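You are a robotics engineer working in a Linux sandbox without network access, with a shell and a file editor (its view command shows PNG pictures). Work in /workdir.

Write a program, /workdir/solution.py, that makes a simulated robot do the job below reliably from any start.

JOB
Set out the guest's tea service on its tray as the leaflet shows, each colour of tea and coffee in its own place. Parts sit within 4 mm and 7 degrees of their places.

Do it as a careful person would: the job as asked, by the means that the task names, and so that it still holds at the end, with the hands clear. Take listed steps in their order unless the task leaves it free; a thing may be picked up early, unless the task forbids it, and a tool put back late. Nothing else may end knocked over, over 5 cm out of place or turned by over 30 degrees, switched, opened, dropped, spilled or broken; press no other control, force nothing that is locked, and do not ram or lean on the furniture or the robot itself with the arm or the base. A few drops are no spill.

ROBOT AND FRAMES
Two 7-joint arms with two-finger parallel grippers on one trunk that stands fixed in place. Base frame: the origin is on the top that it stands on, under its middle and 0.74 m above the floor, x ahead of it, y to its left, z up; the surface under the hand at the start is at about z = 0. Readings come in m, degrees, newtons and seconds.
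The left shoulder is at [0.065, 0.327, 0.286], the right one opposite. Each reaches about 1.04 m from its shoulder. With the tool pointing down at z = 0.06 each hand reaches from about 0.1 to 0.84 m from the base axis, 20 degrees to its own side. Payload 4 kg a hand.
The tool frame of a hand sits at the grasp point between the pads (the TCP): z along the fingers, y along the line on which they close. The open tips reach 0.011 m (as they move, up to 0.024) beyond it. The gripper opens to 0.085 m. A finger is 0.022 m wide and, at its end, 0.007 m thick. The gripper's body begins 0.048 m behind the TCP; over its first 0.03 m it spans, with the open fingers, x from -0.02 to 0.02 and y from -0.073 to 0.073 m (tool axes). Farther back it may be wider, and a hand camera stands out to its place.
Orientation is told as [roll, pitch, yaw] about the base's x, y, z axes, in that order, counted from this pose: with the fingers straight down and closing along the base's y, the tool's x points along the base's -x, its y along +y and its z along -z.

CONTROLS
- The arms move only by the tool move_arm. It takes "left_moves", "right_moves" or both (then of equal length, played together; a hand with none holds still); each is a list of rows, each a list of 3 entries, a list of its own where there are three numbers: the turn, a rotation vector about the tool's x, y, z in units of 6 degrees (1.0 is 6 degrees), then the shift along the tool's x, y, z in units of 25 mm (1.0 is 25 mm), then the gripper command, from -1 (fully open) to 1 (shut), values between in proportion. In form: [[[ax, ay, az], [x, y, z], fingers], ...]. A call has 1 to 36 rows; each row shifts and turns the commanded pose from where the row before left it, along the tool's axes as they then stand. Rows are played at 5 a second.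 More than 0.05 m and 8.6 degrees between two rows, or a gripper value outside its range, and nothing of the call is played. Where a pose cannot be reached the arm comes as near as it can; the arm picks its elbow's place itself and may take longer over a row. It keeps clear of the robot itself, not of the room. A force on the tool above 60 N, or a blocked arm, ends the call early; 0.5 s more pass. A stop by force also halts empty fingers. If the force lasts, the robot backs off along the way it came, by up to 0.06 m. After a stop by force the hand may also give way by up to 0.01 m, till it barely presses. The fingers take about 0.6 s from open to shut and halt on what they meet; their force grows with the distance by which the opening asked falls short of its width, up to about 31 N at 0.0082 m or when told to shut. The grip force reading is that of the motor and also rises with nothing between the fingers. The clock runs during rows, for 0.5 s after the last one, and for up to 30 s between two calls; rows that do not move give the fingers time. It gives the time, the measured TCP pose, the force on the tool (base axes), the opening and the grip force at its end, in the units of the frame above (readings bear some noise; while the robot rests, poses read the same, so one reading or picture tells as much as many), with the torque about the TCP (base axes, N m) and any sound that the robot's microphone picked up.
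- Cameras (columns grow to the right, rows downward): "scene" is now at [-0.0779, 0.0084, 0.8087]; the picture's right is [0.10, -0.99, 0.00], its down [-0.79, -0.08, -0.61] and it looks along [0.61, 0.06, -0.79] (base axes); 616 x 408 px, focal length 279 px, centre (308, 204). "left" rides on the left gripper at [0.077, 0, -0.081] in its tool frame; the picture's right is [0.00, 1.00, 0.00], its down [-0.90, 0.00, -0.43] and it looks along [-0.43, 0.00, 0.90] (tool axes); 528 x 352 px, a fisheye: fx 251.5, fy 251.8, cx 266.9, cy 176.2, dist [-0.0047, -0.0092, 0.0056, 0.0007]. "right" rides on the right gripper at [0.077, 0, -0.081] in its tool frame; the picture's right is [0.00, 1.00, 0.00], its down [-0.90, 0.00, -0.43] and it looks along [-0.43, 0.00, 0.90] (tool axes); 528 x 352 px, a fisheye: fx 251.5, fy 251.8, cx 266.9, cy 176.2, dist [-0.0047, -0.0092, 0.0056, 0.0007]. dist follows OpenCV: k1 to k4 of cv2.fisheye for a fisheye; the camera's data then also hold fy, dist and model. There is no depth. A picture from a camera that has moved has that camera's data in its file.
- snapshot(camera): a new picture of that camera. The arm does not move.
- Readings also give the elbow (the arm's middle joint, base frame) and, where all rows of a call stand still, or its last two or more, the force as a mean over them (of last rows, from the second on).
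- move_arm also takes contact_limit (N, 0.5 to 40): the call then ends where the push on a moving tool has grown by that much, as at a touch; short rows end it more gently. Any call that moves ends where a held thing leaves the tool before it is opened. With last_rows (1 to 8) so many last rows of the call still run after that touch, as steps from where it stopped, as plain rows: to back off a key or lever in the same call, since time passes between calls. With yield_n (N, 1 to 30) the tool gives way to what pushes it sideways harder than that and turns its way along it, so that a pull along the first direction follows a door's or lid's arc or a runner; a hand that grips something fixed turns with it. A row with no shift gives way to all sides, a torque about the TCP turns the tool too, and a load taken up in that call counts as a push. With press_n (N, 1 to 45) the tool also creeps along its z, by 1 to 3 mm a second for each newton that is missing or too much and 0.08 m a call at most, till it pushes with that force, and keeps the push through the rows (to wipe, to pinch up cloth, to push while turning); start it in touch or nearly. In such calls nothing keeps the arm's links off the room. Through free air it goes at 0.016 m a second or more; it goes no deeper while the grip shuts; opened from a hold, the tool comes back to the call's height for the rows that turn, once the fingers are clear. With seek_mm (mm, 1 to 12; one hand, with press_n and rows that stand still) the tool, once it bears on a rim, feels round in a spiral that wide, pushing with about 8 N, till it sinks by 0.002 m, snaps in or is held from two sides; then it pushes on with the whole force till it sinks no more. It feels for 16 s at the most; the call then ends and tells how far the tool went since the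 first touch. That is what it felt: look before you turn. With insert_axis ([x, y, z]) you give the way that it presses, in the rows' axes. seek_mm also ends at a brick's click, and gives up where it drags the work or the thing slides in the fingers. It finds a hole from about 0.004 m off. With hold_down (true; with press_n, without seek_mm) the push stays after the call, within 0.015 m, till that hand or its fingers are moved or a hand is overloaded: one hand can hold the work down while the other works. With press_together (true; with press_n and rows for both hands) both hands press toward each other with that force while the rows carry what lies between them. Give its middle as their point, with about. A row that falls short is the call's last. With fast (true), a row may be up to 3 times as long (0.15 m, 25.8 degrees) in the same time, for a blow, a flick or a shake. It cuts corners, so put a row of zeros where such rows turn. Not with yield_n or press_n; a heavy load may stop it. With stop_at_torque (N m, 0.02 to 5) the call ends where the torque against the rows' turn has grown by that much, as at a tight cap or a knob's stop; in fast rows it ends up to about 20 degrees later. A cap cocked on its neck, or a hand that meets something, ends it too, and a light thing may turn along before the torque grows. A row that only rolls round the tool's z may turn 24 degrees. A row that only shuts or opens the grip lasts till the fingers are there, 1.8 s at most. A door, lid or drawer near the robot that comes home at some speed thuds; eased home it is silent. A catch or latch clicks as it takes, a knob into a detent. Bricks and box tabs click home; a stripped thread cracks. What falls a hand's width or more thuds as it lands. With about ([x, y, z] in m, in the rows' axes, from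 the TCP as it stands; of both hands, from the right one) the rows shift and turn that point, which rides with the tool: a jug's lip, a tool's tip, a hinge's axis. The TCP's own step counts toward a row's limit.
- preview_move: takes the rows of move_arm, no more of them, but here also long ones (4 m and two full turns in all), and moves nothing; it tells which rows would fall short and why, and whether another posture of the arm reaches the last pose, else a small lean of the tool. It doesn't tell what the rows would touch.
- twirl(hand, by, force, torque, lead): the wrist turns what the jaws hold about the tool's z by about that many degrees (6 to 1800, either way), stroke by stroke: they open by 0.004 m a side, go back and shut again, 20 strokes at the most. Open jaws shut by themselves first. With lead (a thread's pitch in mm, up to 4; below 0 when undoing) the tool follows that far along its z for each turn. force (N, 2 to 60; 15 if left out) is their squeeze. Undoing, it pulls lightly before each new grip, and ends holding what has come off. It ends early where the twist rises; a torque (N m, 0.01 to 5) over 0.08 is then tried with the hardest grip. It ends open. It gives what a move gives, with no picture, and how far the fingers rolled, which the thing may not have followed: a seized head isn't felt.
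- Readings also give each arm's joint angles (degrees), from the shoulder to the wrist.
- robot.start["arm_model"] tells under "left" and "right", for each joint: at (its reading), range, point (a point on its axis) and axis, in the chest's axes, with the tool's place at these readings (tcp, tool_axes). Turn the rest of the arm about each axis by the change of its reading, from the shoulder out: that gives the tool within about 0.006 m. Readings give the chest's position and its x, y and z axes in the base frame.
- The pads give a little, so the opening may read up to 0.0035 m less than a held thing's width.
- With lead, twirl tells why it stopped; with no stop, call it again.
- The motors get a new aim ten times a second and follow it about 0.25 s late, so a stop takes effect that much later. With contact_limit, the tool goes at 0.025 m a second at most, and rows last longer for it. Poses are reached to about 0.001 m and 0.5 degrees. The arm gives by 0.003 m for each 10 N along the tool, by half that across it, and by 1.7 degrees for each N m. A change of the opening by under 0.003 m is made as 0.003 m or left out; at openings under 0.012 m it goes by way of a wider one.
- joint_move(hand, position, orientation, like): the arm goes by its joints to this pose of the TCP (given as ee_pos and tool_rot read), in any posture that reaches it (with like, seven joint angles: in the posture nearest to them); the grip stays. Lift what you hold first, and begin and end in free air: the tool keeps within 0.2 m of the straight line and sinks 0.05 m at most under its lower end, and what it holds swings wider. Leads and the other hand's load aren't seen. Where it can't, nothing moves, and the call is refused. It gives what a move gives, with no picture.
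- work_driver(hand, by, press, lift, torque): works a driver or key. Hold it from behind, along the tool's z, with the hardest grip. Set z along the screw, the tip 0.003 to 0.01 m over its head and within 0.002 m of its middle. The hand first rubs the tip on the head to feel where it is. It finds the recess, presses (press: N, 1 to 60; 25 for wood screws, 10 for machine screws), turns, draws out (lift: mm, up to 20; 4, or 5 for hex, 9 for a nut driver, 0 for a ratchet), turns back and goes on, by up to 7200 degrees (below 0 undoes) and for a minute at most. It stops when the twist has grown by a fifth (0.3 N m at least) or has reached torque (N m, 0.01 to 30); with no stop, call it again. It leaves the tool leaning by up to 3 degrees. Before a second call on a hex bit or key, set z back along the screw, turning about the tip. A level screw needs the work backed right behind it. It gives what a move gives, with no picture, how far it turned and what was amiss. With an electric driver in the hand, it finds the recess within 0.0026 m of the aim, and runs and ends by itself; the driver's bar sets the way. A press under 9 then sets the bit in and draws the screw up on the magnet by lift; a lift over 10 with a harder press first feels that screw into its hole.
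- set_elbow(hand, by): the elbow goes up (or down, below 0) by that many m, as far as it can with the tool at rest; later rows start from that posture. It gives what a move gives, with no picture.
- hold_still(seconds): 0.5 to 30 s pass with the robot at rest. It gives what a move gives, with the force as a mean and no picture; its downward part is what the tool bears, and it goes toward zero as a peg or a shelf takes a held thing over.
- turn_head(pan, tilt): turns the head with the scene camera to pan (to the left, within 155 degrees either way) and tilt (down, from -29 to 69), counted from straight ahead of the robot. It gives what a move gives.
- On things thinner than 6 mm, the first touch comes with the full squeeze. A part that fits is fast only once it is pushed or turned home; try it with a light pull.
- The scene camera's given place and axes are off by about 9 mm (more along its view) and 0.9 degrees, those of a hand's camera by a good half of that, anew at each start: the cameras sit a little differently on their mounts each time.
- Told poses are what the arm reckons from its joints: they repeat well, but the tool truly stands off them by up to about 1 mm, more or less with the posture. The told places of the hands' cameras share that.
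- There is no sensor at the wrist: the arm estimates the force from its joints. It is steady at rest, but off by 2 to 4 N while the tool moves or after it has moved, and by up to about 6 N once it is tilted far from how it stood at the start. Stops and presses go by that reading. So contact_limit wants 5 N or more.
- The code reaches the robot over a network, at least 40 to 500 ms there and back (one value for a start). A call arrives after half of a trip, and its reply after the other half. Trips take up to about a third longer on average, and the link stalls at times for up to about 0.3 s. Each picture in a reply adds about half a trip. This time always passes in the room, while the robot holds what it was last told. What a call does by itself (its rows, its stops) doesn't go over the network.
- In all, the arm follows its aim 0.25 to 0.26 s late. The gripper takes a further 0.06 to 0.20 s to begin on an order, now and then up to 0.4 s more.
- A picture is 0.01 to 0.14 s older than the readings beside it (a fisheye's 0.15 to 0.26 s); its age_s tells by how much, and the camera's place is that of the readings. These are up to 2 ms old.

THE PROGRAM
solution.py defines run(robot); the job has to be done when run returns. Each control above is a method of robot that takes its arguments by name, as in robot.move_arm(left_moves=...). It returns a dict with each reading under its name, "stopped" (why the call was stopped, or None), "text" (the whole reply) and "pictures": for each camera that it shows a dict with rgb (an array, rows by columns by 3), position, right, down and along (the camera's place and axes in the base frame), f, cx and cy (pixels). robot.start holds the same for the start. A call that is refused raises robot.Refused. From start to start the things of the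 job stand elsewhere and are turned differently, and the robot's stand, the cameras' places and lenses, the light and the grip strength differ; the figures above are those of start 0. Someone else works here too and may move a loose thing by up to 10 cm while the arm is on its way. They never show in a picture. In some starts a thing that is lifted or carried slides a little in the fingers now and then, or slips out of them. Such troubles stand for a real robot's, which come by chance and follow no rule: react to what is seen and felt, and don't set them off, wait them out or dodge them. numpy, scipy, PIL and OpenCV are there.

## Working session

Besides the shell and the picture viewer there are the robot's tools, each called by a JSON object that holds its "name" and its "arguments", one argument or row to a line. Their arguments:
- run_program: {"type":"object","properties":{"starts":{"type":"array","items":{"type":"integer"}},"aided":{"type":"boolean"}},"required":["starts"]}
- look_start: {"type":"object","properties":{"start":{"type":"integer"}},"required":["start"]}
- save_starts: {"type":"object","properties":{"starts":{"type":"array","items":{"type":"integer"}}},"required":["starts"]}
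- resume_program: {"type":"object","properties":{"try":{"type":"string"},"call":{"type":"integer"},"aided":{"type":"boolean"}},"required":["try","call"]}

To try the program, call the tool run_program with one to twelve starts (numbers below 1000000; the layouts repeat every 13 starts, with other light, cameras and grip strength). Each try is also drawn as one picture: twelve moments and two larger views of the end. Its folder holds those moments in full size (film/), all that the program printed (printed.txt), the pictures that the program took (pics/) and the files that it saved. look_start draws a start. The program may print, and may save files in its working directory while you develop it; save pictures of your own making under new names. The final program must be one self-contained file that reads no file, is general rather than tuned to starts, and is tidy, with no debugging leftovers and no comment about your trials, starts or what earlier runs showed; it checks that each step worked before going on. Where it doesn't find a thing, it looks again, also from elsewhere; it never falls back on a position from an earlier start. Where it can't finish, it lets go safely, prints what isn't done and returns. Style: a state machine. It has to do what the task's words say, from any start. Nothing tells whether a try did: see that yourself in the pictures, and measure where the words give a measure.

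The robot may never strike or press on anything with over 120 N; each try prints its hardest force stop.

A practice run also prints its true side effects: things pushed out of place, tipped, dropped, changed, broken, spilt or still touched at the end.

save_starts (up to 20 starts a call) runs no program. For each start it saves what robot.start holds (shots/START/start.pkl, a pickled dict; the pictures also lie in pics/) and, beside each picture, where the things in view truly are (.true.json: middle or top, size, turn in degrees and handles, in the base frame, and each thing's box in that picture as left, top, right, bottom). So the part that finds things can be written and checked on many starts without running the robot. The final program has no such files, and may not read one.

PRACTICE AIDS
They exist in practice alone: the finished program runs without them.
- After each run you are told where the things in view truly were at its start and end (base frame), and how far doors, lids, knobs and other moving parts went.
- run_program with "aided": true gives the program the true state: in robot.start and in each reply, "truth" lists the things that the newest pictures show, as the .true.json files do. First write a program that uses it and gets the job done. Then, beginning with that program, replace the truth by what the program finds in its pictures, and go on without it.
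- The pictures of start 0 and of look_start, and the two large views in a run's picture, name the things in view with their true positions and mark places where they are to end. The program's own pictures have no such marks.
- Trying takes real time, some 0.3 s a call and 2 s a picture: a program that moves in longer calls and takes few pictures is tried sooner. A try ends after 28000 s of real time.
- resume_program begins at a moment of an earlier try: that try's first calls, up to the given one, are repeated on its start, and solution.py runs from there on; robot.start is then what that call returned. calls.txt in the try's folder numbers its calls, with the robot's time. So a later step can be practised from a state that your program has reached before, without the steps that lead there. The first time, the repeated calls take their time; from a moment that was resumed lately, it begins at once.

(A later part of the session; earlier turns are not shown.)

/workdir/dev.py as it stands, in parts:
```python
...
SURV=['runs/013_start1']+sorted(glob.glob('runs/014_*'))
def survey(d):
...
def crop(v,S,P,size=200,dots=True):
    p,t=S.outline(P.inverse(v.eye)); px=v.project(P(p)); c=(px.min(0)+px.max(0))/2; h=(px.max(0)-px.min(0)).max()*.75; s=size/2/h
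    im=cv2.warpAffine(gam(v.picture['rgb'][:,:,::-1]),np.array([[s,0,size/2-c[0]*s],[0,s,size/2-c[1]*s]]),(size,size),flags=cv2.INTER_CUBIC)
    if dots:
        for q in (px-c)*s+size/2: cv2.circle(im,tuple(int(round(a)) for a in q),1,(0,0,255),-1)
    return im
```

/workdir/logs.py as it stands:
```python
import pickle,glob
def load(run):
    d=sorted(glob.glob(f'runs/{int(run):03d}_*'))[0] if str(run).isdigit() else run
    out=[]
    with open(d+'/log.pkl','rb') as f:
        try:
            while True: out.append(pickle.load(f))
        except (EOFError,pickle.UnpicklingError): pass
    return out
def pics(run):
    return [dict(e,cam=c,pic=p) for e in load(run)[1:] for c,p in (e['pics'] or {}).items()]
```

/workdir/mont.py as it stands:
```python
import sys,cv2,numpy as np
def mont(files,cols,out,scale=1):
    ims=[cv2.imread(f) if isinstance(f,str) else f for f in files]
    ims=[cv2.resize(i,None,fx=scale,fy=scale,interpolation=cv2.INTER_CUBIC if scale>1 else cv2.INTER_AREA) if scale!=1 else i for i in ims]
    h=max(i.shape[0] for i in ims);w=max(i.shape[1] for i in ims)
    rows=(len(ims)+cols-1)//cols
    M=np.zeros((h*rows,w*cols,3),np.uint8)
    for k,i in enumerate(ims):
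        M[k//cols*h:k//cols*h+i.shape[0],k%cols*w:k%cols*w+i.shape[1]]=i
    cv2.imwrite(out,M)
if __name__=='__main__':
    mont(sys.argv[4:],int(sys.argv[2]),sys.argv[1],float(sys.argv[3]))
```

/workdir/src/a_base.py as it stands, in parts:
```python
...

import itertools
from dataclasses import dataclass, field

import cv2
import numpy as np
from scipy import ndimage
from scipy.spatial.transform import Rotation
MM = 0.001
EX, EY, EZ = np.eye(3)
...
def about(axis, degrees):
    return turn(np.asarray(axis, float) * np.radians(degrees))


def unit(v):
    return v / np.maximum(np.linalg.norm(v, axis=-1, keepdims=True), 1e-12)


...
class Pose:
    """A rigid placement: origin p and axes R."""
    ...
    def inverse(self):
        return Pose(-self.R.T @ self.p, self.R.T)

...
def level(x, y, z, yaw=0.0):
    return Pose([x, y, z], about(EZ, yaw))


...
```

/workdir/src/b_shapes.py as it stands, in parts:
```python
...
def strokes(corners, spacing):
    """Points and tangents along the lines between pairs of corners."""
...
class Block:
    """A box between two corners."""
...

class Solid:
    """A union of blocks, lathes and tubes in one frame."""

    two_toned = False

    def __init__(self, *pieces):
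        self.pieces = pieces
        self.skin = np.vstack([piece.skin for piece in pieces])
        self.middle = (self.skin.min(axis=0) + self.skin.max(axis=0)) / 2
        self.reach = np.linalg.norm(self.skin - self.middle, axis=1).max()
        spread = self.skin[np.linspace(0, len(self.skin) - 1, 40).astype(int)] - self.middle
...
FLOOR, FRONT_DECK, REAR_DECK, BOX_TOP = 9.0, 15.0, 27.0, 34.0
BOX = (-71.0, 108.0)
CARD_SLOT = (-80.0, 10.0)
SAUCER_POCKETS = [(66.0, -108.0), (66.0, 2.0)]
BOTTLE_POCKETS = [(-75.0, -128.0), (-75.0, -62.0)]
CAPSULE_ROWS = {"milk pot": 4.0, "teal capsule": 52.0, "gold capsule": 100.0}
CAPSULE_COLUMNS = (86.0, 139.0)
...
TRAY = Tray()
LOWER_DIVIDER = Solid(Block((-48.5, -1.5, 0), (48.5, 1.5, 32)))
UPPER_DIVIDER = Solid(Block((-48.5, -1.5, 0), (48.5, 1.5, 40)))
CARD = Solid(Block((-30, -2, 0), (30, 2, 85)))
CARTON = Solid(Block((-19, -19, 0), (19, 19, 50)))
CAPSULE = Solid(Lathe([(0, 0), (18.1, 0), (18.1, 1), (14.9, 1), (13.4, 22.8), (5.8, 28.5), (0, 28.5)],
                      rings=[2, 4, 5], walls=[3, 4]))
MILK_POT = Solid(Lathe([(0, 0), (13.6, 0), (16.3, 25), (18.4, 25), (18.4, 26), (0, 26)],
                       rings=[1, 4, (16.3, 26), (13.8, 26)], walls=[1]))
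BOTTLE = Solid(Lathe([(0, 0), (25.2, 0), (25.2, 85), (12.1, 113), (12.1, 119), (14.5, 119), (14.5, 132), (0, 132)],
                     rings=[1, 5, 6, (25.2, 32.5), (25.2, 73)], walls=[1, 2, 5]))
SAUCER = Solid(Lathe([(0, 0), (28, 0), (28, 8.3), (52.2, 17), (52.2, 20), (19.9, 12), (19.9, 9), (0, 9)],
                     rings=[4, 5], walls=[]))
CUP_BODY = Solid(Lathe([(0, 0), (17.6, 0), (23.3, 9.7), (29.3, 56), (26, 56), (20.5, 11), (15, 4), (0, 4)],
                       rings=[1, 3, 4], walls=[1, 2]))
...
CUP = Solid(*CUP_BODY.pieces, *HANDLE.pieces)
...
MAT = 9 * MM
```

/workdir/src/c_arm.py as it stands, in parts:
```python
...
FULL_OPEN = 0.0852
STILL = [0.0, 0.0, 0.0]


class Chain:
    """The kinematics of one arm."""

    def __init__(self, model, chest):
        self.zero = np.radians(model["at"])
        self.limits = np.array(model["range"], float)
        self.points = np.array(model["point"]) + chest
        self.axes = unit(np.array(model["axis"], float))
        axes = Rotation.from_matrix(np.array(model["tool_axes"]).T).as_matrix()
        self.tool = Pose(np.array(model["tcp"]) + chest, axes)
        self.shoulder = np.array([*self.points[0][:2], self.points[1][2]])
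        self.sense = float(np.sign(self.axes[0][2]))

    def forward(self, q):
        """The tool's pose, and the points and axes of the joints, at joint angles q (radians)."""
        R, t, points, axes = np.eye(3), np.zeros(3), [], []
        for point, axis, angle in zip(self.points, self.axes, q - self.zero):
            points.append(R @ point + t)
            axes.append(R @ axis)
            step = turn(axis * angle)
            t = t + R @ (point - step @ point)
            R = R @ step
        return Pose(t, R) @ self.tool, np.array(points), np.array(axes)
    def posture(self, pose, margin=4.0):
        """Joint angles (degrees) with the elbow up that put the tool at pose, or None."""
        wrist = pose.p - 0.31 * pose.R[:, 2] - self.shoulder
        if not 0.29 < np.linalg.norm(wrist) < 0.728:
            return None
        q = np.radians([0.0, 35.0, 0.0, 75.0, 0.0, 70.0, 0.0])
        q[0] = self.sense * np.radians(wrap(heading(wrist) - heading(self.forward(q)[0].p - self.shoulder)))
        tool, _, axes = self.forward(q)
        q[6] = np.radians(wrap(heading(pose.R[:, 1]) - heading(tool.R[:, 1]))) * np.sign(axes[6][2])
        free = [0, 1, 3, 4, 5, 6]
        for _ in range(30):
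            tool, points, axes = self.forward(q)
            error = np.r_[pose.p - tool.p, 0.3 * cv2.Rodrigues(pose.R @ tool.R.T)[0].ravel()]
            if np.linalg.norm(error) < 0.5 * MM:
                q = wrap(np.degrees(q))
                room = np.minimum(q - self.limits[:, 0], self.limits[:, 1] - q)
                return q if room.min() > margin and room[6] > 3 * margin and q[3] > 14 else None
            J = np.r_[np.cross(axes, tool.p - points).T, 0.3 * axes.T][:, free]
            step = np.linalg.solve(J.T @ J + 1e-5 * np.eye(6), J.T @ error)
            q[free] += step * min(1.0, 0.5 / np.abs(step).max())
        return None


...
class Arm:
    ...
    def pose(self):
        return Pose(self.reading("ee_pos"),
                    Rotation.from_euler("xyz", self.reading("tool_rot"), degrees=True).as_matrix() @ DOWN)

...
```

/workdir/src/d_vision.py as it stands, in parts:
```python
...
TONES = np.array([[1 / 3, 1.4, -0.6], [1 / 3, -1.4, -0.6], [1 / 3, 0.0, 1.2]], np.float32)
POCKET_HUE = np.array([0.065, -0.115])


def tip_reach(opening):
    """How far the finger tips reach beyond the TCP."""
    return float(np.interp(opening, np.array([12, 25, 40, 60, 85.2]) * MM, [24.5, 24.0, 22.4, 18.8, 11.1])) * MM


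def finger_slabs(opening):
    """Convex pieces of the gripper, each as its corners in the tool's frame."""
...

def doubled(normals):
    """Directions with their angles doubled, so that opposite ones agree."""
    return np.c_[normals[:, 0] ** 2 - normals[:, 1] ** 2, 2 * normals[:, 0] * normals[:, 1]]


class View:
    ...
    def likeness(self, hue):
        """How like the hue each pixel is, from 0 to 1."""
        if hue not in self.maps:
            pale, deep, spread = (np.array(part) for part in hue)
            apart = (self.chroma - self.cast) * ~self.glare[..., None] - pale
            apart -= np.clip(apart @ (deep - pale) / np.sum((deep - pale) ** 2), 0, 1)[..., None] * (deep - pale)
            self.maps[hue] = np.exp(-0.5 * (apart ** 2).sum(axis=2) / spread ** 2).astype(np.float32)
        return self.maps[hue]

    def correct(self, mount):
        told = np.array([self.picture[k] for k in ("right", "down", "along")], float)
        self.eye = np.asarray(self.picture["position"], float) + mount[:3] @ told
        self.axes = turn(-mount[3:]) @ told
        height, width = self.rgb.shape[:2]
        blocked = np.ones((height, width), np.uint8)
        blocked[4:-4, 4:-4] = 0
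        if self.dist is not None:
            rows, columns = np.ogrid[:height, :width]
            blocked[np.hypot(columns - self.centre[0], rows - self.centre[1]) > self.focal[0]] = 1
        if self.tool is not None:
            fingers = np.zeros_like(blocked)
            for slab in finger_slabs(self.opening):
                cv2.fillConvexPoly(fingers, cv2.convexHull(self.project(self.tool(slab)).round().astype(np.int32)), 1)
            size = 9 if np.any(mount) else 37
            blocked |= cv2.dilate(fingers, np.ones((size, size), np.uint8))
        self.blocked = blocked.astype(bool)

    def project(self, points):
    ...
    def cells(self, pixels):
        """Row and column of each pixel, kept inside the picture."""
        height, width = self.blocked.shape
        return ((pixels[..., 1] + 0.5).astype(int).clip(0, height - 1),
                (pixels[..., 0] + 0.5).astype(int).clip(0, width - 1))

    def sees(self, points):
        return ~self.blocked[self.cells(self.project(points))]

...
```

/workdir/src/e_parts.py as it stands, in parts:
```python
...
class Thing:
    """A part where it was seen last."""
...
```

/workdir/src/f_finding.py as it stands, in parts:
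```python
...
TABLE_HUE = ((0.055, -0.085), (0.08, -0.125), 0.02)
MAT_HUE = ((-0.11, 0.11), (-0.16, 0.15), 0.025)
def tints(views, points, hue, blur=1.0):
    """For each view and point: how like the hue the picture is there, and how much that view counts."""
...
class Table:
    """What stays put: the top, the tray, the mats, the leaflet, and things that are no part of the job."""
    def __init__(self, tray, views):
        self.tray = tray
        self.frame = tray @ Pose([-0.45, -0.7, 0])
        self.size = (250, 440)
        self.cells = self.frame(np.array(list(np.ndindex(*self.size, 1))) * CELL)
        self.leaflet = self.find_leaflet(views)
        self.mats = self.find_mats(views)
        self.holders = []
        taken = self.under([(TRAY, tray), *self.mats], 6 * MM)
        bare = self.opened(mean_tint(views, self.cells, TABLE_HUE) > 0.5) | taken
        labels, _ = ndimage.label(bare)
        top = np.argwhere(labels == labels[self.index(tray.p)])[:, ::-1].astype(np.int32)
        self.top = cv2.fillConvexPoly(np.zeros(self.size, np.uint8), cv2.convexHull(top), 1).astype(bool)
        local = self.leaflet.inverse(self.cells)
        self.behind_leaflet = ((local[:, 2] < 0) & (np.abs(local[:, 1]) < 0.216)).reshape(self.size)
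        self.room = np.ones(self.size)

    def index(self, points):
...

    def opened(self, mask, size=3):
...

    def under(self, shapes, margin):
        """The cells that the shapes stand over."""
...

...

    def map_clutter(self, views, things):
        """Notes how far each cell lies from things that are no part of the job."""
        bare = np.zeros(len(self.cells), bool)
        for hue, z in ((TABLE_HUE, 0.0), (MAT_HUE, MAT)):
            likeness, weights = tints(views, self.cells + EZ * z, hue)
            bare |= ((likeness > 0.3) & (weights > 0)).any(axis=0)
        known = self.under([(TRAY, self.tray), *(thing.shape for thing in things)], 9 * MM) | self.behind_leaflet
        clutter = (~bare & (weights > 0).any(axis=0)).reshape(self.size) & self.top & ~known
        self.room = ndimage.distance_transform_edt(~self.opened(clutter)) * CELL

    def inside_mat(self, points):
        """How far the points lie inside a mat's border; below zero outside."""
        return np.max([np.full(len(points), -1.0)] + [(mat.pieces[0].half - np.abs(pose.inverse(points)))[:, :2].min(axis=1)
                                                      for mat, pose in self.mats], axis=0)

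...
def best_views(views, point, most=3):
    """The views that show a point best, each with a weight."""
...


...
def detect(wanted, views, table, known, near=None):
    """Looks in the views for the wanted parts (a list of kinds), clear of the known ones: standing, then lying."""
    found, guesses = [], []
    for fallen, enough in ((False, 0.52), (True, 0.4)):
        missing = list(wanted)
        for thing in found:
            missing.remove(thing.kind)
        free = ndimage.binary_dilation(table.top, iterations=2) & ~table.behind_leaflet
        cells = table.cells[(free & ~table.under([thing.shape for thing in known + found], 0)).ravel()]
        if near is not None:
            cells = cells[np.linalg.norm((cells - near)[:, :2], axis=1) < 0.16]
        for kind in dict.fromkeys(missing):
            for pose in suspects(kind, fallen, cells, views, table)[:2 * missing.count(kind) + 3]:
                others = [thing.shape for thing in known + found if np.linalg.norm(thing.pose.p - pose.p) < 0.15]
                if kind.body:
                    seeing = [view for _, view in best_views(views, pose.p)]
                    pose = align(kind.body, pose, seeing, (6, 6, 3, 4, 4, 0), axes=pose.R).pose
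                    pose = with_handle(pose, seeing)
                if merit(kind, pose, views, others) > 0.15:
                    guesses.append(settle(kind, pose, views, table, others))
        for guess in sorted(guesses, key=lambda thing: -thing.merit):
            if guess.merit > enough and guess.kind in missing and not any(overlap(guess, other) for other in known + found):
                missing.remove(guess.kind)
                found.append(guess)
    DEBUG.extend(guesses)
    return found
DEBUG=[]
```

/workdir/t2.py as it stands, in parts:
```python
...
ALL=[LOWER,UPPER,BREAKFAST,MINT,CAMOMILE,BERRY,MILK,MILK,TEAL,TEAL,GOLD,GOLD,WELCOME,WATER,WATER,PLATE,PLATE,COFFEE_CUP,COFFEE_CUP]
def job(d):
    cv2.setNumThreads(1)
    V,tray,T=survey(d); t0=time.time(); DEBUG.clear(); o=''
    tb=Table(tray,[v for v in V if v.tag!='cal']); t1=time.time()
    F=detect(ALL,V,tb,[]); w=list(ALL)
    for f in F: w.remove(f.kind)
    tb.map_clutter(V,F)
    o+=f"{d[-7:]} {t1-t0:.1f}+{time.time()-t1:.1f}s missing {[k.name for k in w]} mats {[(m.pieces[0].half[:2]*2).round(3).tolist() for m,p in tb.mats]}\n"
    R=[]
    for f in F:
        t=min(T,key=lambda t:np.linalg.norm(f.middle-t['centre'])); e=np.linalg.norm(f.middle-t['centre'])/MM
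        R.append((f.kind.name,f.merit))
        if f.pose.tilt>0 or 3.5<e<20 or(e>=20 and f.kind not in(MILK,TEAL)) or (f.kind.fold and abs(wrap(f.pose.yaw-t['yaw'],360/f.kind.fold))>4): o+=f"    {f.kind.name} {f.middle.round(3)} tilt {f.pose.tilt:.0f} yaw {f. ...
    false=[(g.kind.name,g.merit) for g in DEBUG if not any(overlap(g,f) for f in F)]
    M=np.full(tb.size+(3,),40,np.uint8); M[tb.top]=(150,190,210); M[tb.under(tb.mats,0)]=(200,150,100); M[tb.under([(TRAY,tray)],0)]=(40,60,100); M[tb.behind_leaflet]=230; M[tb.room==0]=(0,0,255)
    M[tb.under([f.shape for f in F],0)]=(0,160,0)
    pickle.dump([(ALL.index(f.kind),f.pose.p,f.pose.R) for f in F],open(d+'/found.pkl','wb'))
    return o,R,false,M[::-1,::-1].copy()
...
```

```bash
cd /workdir
cat > t3.py <<'E'
from dev import *
from t2 import ALL
ims=[]
for i in (0,8,10,3):
    d=SURV[i]
    V,tray,T=survey(d); F=[Thing(ALL[i],Pose(p,R)) for i,p,R in pickle.load(open(d+'/found.pkl','rb'))]
    for f in F:
        if f.kind in(COFFEE_CUP,PLATE,MILK):
            o=[]
            for w,v in best_views(V,f.middle):
                ref=np.median(v.tones[...,0][(v.likeness(TABLE_HUE)>.5)&~v.blocked])
                c=f.pose(f.kind.solid.core); c=c[v.sees(c)]
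                if len(c): at=v.cells(v.project(c)); o.append((np.percentile(v.tones[...,0][at]/ref,[10,50,90]).round(2).tolist(),round(float(v.likeness(f.kind.hue)[at].mean()),2)))
            print(d[-7:],f.kind.name,(tray.inverse(f.middle)[:2]/MM).round(),o[:2])
    p=tray([.17,-.52,.04])
    for w,v in best_views(V,p,2):
        ims.append(crop(v,Solid(Block((-80,-80,0),(80,80,1))),Pose(p),380,False))
mont(ims,4,'v/a.png')
E
python t3.py
```

```text
_start1 milk pot [204. 289.] [([0.98, 1.33, 1.42], 0.63), ([1.02, 1.27, 1.52], 0.75)]
_start1 saucer [  44. -350.] [([1.55, 1.66, 1.77], 0.99), ([1.32, 1.4, 1.46], 0.98)]
_start1 milk pot [124. 356.] [([1.35, 1.57, 1.6], 0.9), ([1.03, 1.41, 1.57], 0.59)]
_start1 saucer [ -81. -350.] [([1.08, 1.44, 1.49], 0.98), ([1.47, 1.57, 1.68], 0.98)]
_start1 cup [ 194. -156.] [([0.56, 0.99, 1.31], 0.86), ([0.5, 0.81, 1.17], 0.43)]
_start1 cup [ 149. -444.] [([1.19, 1.45, 1.64], 0.93), ([1.28, 1.57, 1.69], 0.95)]
start23 milk pot [169. -29.] [([1.05, 1.33, 1.47], 0.65), ([1.33, 1.66, 1.79], 0.85)]
start23 milk pot [ 83. 370.] [([1.1, 1.34, 1.56], 0.5), ([1.12, 1.51, 1.62], 0.59)]
start23 saucer [  44. -350.] [([1.49, 1.56, 1.59], 1.0), ([0.82, 0.88, 1.2], 0.98)]
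start23 saucer [ -82. -350.] [([1.4, 1.46, 1.51], 0.99), ([1.44, 1.49, 1.54], 0.97)]
start23 cup [ 169. -239.] [([0.5, 0.91, 1.21], 0.9), ([0.72, 0.88, 1.22], 0.78)]
start23 cup [ 197. -446.] [([1.26, 1.4, 1.51], 0.98), ([0.82, 1.15, 1.19], 0.89)]
start25 milk pot [176. 102.] [([1.01, 1.24, 1.39], 0.52), ([0.94, 1.36, 1.44], 0.62)]
start25 milk pot [ 70. 390.] [([1.11, 1.39, 1.45], 0.68), ([1.3, 1.31, 1.32], 1.0)]
start25 saucer [ -82. -349.] [([1.28, 1.29, 1.3], 1.0), ([1.18, 1.18, 1.18], 1.0)]
start25 saucer [  44. -350.] [([1.31, 1.32, 1.33], 1.0), ([0.81, 0.87, 1.18], 0.97)]
start25 cup [ 169. -346.] [([0.8, 0.89, 1.13], 0.98), ([0.66, 0.9, 1.33], 0.88)]
start25 cup [ 159. -618.] [([0.21, 0.3, 0.59], 0.56)]
start17 saucer [  45. -350.] [([1.38, 1.43, 1.5], 0.97), ([0.94, 1.28, 1.33], 0.99)]
start17 milk pot [169. 319.] [([1.02, 1.31, 1.46], 0.75), ([1.06, 1.4, 1.52], 0.68)]
start17 saucer [ -81. -351.] [([1.33, 1.37, 1.4], 0.97), ([1.4, 1.49, 1.54], 0.98)]
start17 cup [ 148. -252.] [([0.66, 0.7, 0.82], 0.95), ([0.61, 0.71, 1.0], 0.93)]
start17 milk pot [ 83. 370.] [([1.3, 1.52, 1.55], 0.82), ([1.16, 1.42, 1.54], 0.58)]
start17 cup [ 183. -365.] [([0.4, 0.64, 1.13], 0.87), ([0.36, 0.49, 1.17], 0.52)]
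```

View /workdir/v/a.png

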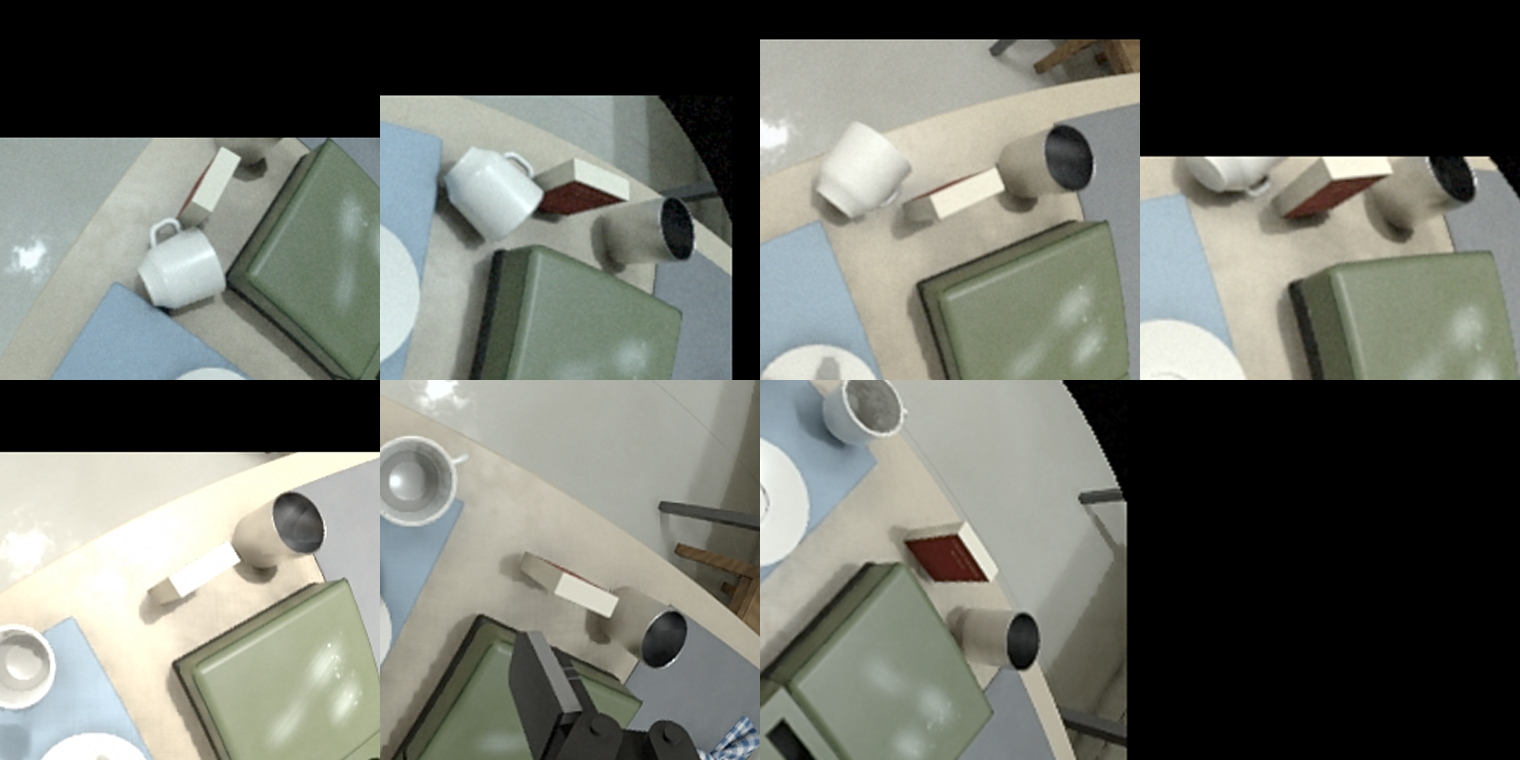

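```bash
cd /workdir && cat > t3.py <<'E'
from dev import *
from t2 import ALL
def clutter(tb,views,centre,shapes):
    cells=tb.cells[(tb.top&~tb.under([(TRAY,tb.tray),*tb.mats],6*MM)&~tb.behind_leaflet).ravel()]
    cells=cells[np.linalg.norm((cells-centre)[:,:2],axis=1)<.14]
    heights=np.arange(.02,.13,CELL)
    pts=(cells[:,None]+heights[:,None]*EZ).reshape(-1,3)
    total=np.zeros(len(pts),complex); n=np.zeros(len(pts))
    for _,v in best_views(views,centre+EZ*.04,6):
        px=v.project(pts); at=v.cells(px)
        flow=v.flow[at]@[1,1j]; normal=np.sqrt(flow); normal=np.c_[normal.real,normal.imag]
        g=((v.project(pts+1e-4*EX)-px)*normal).sum(1)+1j*((v.project(pts+1e-4*EY)-px)*normal).sum(1)
        seen=~v.blocked[at]
        total+=seen*np.abs(flow)*np.exp(2j*np.angle(g)); n+=seen
    s=np.abs(total)/(n+.7)
    return pts,s,n
ims=[]
for i in (0,8,10,3):
    d=SURV[i]
    V,tray,T=survey(d); F=[Thing(ALL[i],Pose(p,R)) for i,p,R in pickle.load(open(d+'/found.pkl','rb'))]
    tb=Table(tray,[v for v in V if v.tag!='cal']); tb.top=ndimage.binary_dilation(tb.top,iterations=5)
    t=time.time(); pts,s,n=clutter(tb,V,tray([.17,-.46,0]),[]); print(time.time()-t,np.bincount(n.astype(int)),np.percentile(s,[90,99,99.9]))
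    for th in(.45,.55):
        H=np.zeros(tb.size); k=s>th; np.maximum.at(H,tb.index(pts[k]),pts[k,2])
        I=cv2.applyColorMap((H/.13*255).astype(np.uint8),cv2.COLORMAP_JET); I[H==0]=0
        I[tb.under([f.shape for f in F],0)&(H==0)]=90
        a,b=tb.index(tray([.17,-.46,0])); ims.append(cv2.resize(I[a-50:a+42,b-48:b+48][::-1,::-1],None,fx=4,fy=4,interpolation=cv2.INTER_NEAREST))
mont(ims,4,'v/a.png')
E
python t3.py
```

```text
0.25931477546691895 [19645 33597 87402 20010] [0.3696 0.5635 0.6688]
0.15066885948181152 [    0 39044 45886 25826 22259] [0.4039 0.5862 0.6839]
0.09445476531982422 [  2640 134142  15029] [0.4559 0.557  0.5761]
0.06617999076843262 [    0 13667 35078 22480] [0.4656 0.6521 0.7   ]
```

View /workdir/v/a.png

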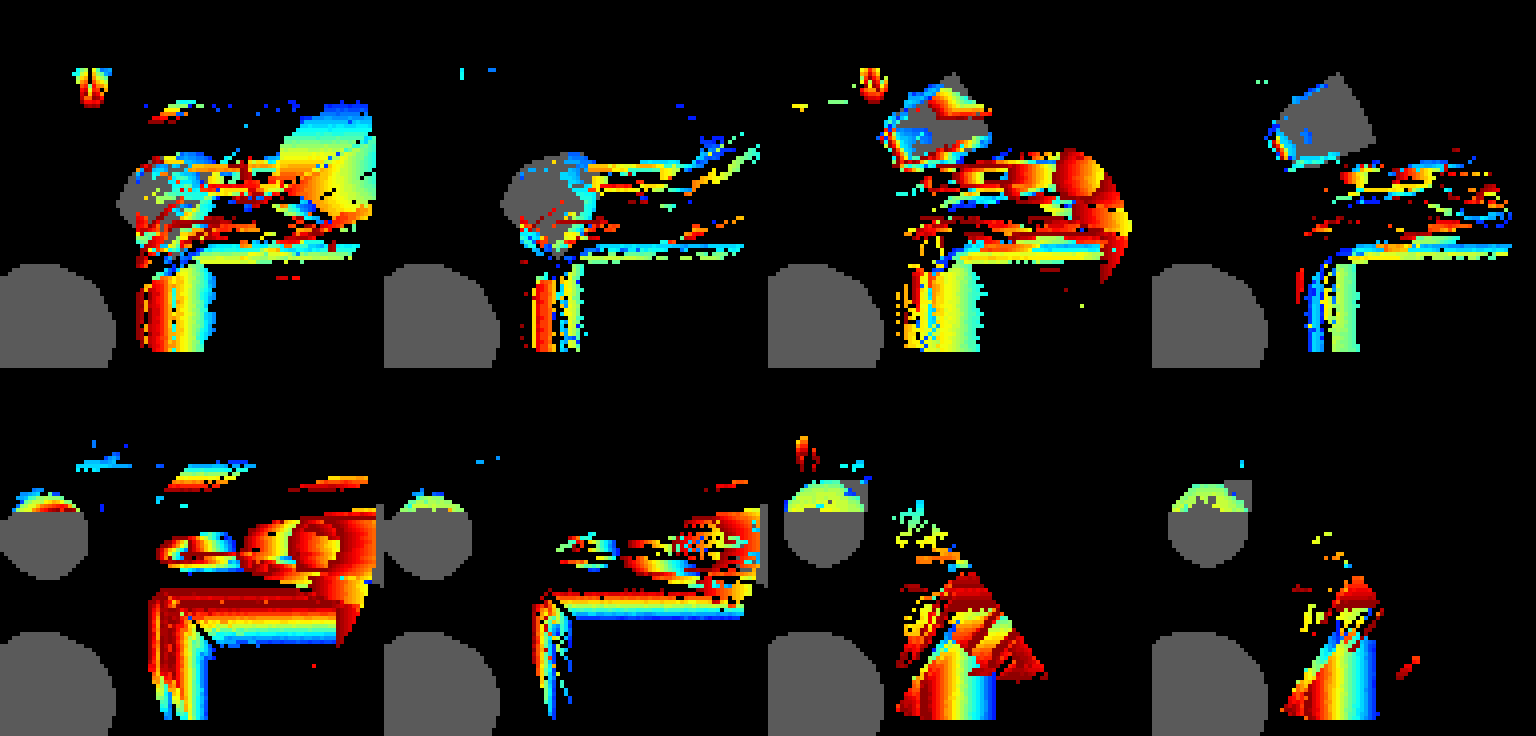

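```bash
cd /workdir && python - <<'E'
import re
def sub(f,a,b,n=1):
    s=open(f).read(); assert s.count(a)>=1,(f,a); open(f,'w').write(s.replace(a,b,n))
sub('src/a_base.py','import itertools\nfrom dataclasses import dataclass, field\n','import itertools\nfrom collections import Counter\nfrom dataclasses import dataclass, replace\nfrom enum import Enum, auto\nfrom functools import lru_cache\n')
sub('src/b_shapes.py','''class Solid:
    """A union of blocks, lathes and tubes in one frame."""
''','''class Slabs:
    """A convex outline in (y, z), counterclockwise, drawn out between two values of x and mirrored across y = 0."""

    def __init__(self, span, outline, spacing):
        self.span, outline = np.array(span) * MM, np.array(outline, float)
        self.normals = unit(np.roll(outline, -1, axis=0) - outline)[:, ::-1] * [1, -1]
        self.offsets = (self.normals * outline).sum(axis=1) * MM
        self.corners = np.array([[(x, side * y, z) for x in span for y, z in outline] for side in (-1, 1)]) * MM
        n = len(outline)
        pairs = [(i, i + n) for i in range(n)] + [(k + i, k + (i + 1) % n) for k in (0, n) for i in range(n)]
        lines = [(half[i] / MM, half[j] / MM) for half in self.corners for i, j in pairs]
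        self.skin = np.vstack([strokes(lines, spacing * MM)[0], *self.corners])

    def distance(self, points):
        flat = (np.c_[np.abs(points[:, 1]), points[:, 2]] @ self.normals.T - self.offsets).max(axis=1)
        along = np.maximum(self.span[0] - points[:, 0], points[:, 0] - self.span[1])
        return np.where((flat > 0) & (along > 0), np.hypot(flat, along), np.maximum(flat, along))


class Solid:
    """A union of pieces in one frame."""
''')
s=open('src/d_vision.py').read()
a=s.index('def tip_reach'); b=s.index('def doubled')
s=s[:a]+s[b:]
s=s.replace('''            for slab in finger_slabs(self.opening):
                cv2.fillConvexPoly(fingers, cv2.convexHull(self.project(self.tool(slab)).round().astype(np.int32)), 1)
''','''            for slabs in hand(round(self.opening / MM)).pieces[:4]:
                for corners in self.project(self.tool(slabs.corners)):
                    cv2.fillConvexPoly(fingers, cv2.convexHull(corners.round().astype(np.int32)), 1)
''')
s=s.replace('''            self.maps[hue] = np.exp(-0.5 * (apart ** 2).sum(axis=2) / spread ** 2).astype(np.float32)
''','''            self.maps[hue] = np.exp(-0.5 * (apart ** 2).sum(axis=2) / spread ** 2).astype(np.float32)
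            if hue == WHITE:
                usual = np.median(self.tones[..., 0][~self.blocked])
                self.maps[hue] *= np.clip(self.tones[..., 0] / usual * 4 - 1.2, 0, 1)
''')
s=s.replace('POCKET_HUE = np.array([0.065, -0.115])\n','POCKET_HUE = np.array([0.065, -0.115])\nWHITE = ((0.0, 0.02), (0.0, -0.02), 0.028)\n')
open('src/d_vision.py','w').write(s)
sub('src/c_arm.py','''STILL = [0.0, 0.0, 0.0]
''','''STILL = [0.0, 0.0, 0.0]
WRIST = 0.31
CAMERA = np.array([0.077, 0.0, -0.081])
GAZE = np.array([-0.43, 0.0, 0.903])


def tip_reach(opening):
    """How far the finger tips reach beyond the TCP at an opening, both in mm."""
    return float(np.interp(opening, [12, 25, 40, 60, 85.2], [24.5, 24.0, 22.4, 18.8, 11.1]))


@lru_cache(maxsize=None)
def hand(opening, closing_to=None):
    """The hand in the tool's frame at an opening (mm); with closing_to, the tips reach as far as they then will."""
    tip, half = tip_reach(closing_to or opening), opening / 2
    elbow = 64 + 0.22 * half
    return Solid(
        Slabs((-11, 11), [(half, tip), (half, tip - 6), (half + 7, tip - 6), (half + 7, tip)], 4),
        Slabs((-11, 11), [(half, tip - 6), (half, tip - 38), (half + 13.5, tip - 38), (half + 13.5, tip - 6)], 5),
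        Slabs((-19, 19), [(half, tip - 38), (5, -88), (elbow, -88), (elbow, tip - 92), (half + 27, tip - 45),
                          (half + 13.5, tip - 38)], 9),
        Slabs((-20, 20), [(0, -47), (0, -80), (42, -80), (22, -47)], 12),
        Slabs((-57, 45), [(0, -77), (0, -300), (45, -300), (45, -77)], 20),
        Slabs((45, 102), [(0, -74), (0, -135), (25, -135), (25, -74)], 14))
''')
sub('src/c_arm.py','pose.p - 0.31 * pose.R','pose.p - WRIST * pose.R')
sub('src/f_finding.py','DEBUG=[]','')
sub('src/f_finding.py','    DEBUG.extend(guesses)\n','')
E
cat > src/e_parts.py <<'E'


# --------------------------------------------------------------------------- the parts and their places

PITCHES = (0, 10, -10, 20, -20, 30, -30, 45, -45, 60, -60, 75, -75, 90, -90)


@dataclass(frozen=True)
class Hold:
    """How the jaws take a part, in mm and degrees in the part's frame.

    The finger tips pass one of the spots by one of the depths; the jaws close along y, turned by one of the yaws, and
    lean about that line by one of the pitches. With feel, the tips first touch down on the part."""

    width: float
    squeeze: float
    spots: tuple
    depths: tuple
    yaws: tuple = (0,)
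    pitches: tuple = PITCHES
    feel: bool = False


@dataclass(frozen=True, eq=False)
class Kind:
    """A sort of part.

    hue: its palest and deepest colour as (log r/g, log b/g), and the spread about them.
    fold: in how many turns about its upright axis it looks the same (0 for round).
    lying: the tilts at which it rests when it has fallen over."""

    name: str
    solid: Solid
    hue: tuple
    fold: int
    lying: tuple
    hold: Hold
    body: Solid = None

    @property
    def turns(self):
        return [Pose(R=about(EZ, yaw)) for yaw in range(0, 360, 360 // (self.fold or 24))]


BY_SIDES = Hold(37.4, 4.5, ((0, 0, 46),), (10, 7, 4))
BY_WAIST = Hold(28.4, 4.5, ((0, 0, 15),), (6, 3, 0))

LOWER = Kind("lower divider", LOWER_DIVIDER, ((0.14, -0.28), (0.2, -0.6), 0.06), 2, (90,),
             Hold(3, 3, ((0, 0, 24),), (8,)))
UPPER = Kind("upper divider", UPPER_DIVIDER, ((0.3, 0.06), (0.7, 0.02), 0.07), 2, (90,),
             Hold(3, 3, ((20, 0, 30), (-20, 0, 30)), (10,)))
BREAKFAST = Kind("breakfast tea", CARTON, ((0.65, -0.06), (1.1, -0.08), 0.08), 4, (90,), BY_SIDES)
MINT = Kind("mint tea", CARTON, ((-0.35, -0.29), (-0.6, -0.5), 0.07), 4, (90,), BY_SIDES)
CAMOMILE = Kind("camomile tea", CARTON, ((0.13, -0.72), (0.17, -1.15), 0.07), 4, (90,), BY_SIDES)
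BERRY = Kind("berry tea", CARTON, ((0.23, 0.4), (0.42, 0.7), 0.07), 4, (90,), BY_SIDES)
MILK = Kind("milk pot", MILK_POT, ((0.0, 0.0), (-0.05, 0.09), 0.035), 0, (79, 180),
            Hold(36.4, 4.0, ((0, 0, 25.5),), (13, 9, 6)))
TEAL = Kind("teal capsule", CAPSULE, ((-0.7, 0.03), (-2.6, 0.1), 0.14), 0, (102,), BY_WAIST)
GOLD = Kind("gold capsule", CAPSULE, ((0.12, -0.42), (0.25, -1.1), 0.09), 0, (102,), BY_WAIST)
WELCOME = Kind("welcome card", CARD, ((0.0, -0.04), (0.025, -0.085), 0.022), 2, (90,),
               Hold(4, 4, ((0, 0, 72),), (12,)))
WATER = Kind("water bottle", BOTTLE, ((-0.22, 0.17), (-0.36, 0.25), 0.03), 0, (90,),
             Hold(29, 12, ((0, 0, 125.5),), (11,)))
PLATE = Kind("saucer", SAUCER, WHITE, 0, (),
             Hold(34, 9, ((0, 34.5, 12), (0, -34.5, 12)), (2,), pitches=(0,), feel=True))
COFFEE_CUP = Kind("cup", CUP, WHITE, 1, (84,),
                  Hold(56, 9, ((0, 0, 48),), (16, 8), yaws=tuple(range(0, 360, 15))), CUP_BODY)


@dataclass(eq=False)
class Thing:
    """A part where it was seen last."""

    kind: Kind
    pose: Pose
    merit: float = 0.0

    @property
    def middle(self):
        return self.pose(self.kind.solid.middle)

    @property
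    def shape(self):
        return self.kind.solid, self.pose


@dataclass(frozen=True, eq=False)
class Place:
    """Where a part belongs, in mm and degrees in the tray's frame; entry is how deep it goes in."""

    kind: Kind
    at: tuple
    yaw: float
    entry: float
    drops: tuple = (0,)

    def on(self, tray):
        return tray @ level(*np.array(self.at) * MM, self.yaw)


def carton_place(kind, x, y):
    return Place(kind, (BOX[0] + 24 * x, BOX[1] + 24 * y, FLOOR), 0, 40, drops=(0, 3, 6))


LEAFLET_STEPS = [
    Place(LOWER, (*BOX, FLOOR), 90, 25),
    Place(UPPER, (*BOX, FLOOR), 0, 32),
    carton_place(BREAKFAST, -1, -1), carton_place(MINT, -1, 1),
    carton_place(CAMOMILE, 1, -1), carton_place(BERRY, 1, 1),
    *(Place(kind, (CAPSULE_ROWS[kind.name], column, FLOOR), 0, 6)
      for kind in (MILK, TEAL, GOLD) for column in CAPSULE_COLUMNS),
    *(Place(WATER, (*pocket, FLOOR), 0, 18) for pocket in BOTTLE_POCKETS),
    Place(WELCOME, (*CARD_SLOT, FLOOR), 90, 18),
    *(Place(PLATE, (*pocket, 7), 0, 8) for pocket in SAUCER_POCKETS),
    *(Place(COFFEE_CUP, (*pocket, 16), 90, 11) for pocket in SAUCER_POCKETS),
]
E
python - <<'E'
import os
os.chdir('/workdir')
s=open('src/f_finding.py').read()
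def sub(a,b):
    global s
    assert a in s,a
    s=s.replace(a,b,1)
sub('''        top = np.argwhere(labels == labels[self.index(tray.p)])[:, ::-1].astype(np.int32)
        self.top = cv2.fillConvexPoly(np.zeros(self.size, np.uint8), cv2.convexHull(top), 1).astype(bool)
''','''        self.top = np.zeros(self.size, bool)
        self.top[ndimage.find_objects(labels)[labels[self.index(tray.p)] - 1]] = True
        self.bare = bare
''')
sub('''        self.room = np.ones(self.size)
''','''        self.clutter = np.zeros((0, 3))
''')
a=s.index('    def map_clutter'); b=s.index('    def inside_mat')
s=s[:a]+'''    def map_clutter(self, views, things):
        """Notes where things stand that are no part of the job, from the colour of the top."""
        bare = np.zeros(len(self.cells), bool)
        for hue, z in ((TABLE_HUE, 0.0), (MAT_HUE, MAT)):
            likeness, weights = tints(views, self.cells + EZ * z, hue)
            bare |= ((likeness > 0.3) & (weights > 0)).any(axis=0)
        known = self.under([(TRAY, self.tray), *self.mats, *(thing.shape for thing in things)], 12 * MM)
        strange = (~bare & (weights > 0).any(axis=0)).reshape(self.size) & ~known & ~self.behind_leaflet
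        strange = self.opened(strange & ndimage.binary_erosion(self.top, iterations=5), 5)
        spread = np.indices(self.size).sum(axis=0) % 2 == 0
        self.clutter = np.vstack([self.cells[(strange & spread).ravel()] + EZ * z for z in (0.02, 0.04, 0.06)])

'''+s[b:]
open('src/f_finding.py','w').write(s)
t=open('t2.py').read()
t=t.replace('DEBUG.clear(); ','').replace('for g in DEBUG if','for g in [] if').replace('M[tb.room==0]','M[tb.index(tb.clutter)]')
open('t2.py','w').write(t)
E
OMP_NUM_THREADS=1 python t2.py
```

```text
_start1 3.3+24.5s missing [] mats [[0.222, 0.315], [0.222, 0.318]]
    cup [ 0.678 -0.078  0.028] tilt 86 yaw -31 m 0.49 | err 2.7 tilt 86 yaw -30.0
start13 3.1+15.9s missing [] mats [[0.318, 0.22], [0.318, 0.216]]
    breakfast tea [0.548 0.363 0.035] tilt 1 yaw 0 m 0.74 | err 1.5 tilt 0 yaw 90.0
start15 3.1+20.5s missing [] mats [[0.315, 0.219], [0.318, 0.216]]
    gold capsule [0.711 0.732 0.023] tilt 0 yaw 0 m 0.63 | err 5.8 tilt 19 yaw -109.0
start17 3.1+19.8s missing [] mats [[0.219, 0.315], [0.216, 0.315]]
    gold capsule [0.63  0.733 0.023] tilt 0 yaw 0 m 0.64 | err 5.6 tilt 19 yaw -176.0
start18 3.2+25.5s missing [] mats [[0.315, 0.219], [0.315, 0.216]]
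    water bottle [0.425 0.088 0.078] tilt 0 yaw 0 m 0.53 | err 3.3 tilt 0 yaw 90.0
    water bottle [0.515 0.099 0.077] tilt 0 yaw 0 m 0.48 | err 2.6 tilt 0 yaw 137.0
start19 3.1+16.2s missing [] mats [[0.315, 0.219], [0.315, 0.216]]
    milk pot [0.652 0.826 0.022] tilt 7 yaw -0 m 0.79
    welcome card [0.588 0.227 0.051] tilt 0 yaw 89 m 0.58 | err 5.1 tilt 0 yaw 90.0
start21 2.8+15.7s missing [] mats [[0.219, 0.316], [0.318, 0.219]]
    gold capsule [0.727 0.709 0.021] tilt 19 yaw 3 m 0.66 | err 1.8 tilt 20 yaw -142.0
start22 2.8+15.3s missing [] mats [[0.315, 0.219], [0.318, 0.219]]
    gold capsule [0.72  0.787 0.021] tilt 22 yaw -2 m 0.67 | err 1.5 tilt 22 yaw -140.0
start23 2.9+21.7s missing [] mats [[0.216, 0.315], [0.222, 0.318]]
    cup [0.724 0.017 0.024] tilt 85 yaw -148 m 0.45 | err 2.2 tilt 86 yaw -148.0
start24 2.9+16.9s missing [] mats [[0.318, 0.22], [0.318, 0.216]]
    breakfast tea [0.563 0.244 0.035] tilt 1 yaw 2 m 0.68 | err 1.5 tilt 0 yaw -88.0
    cup [ 0.72  -0.092  0.028] tilt 0 yaw 85 m 0.61 | err 2.4 tilt 0 yaw 89.0
    cup [ 0.724 -0.374  0.037] tilt 0 yaw -164 m 0.58 | err 9.3 tilt 0 yaw -165.0
start25 2.9+15.0s missing [] mats [[0.315, 0.216], [0.318, 0.219]]
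    gold capsule [0.718 0.658 0.021] tilt 22 yaw 2 m 0.67 | err 3.0 tilt 22 yaw 83.0
    welcome card [0.588 0.135 0.051] tilt 0 yaw 91 m 0.60 | err 4.0 tilt 0 yaw 90.0

lower divider  [0.75 0.77 0.78] false []
upper divider  [0.74 0.77 0.8 ] false []
breakfast tea  [0.68 0.68 0.75] false []
mint tea       [0.67 0.68 0.71] false []
camomile tea   [0.77 0.78 0.81] false []
berry tea      [0.55 0.66 0.74] false []
milk pot       [0.64 0.69 0.78] false []
teal capsule   [0.66 0.73 0.76] false []
gold capsule   [0.63 0.66 0.76] false []
welcome card   [0.57 0.58 0.66] false []
water bottle   [0.48 0.54 0.63] false []
saucer         [0.67 0.68 0.73] false []
cup            [0.45 0.58 0.65] false []
```

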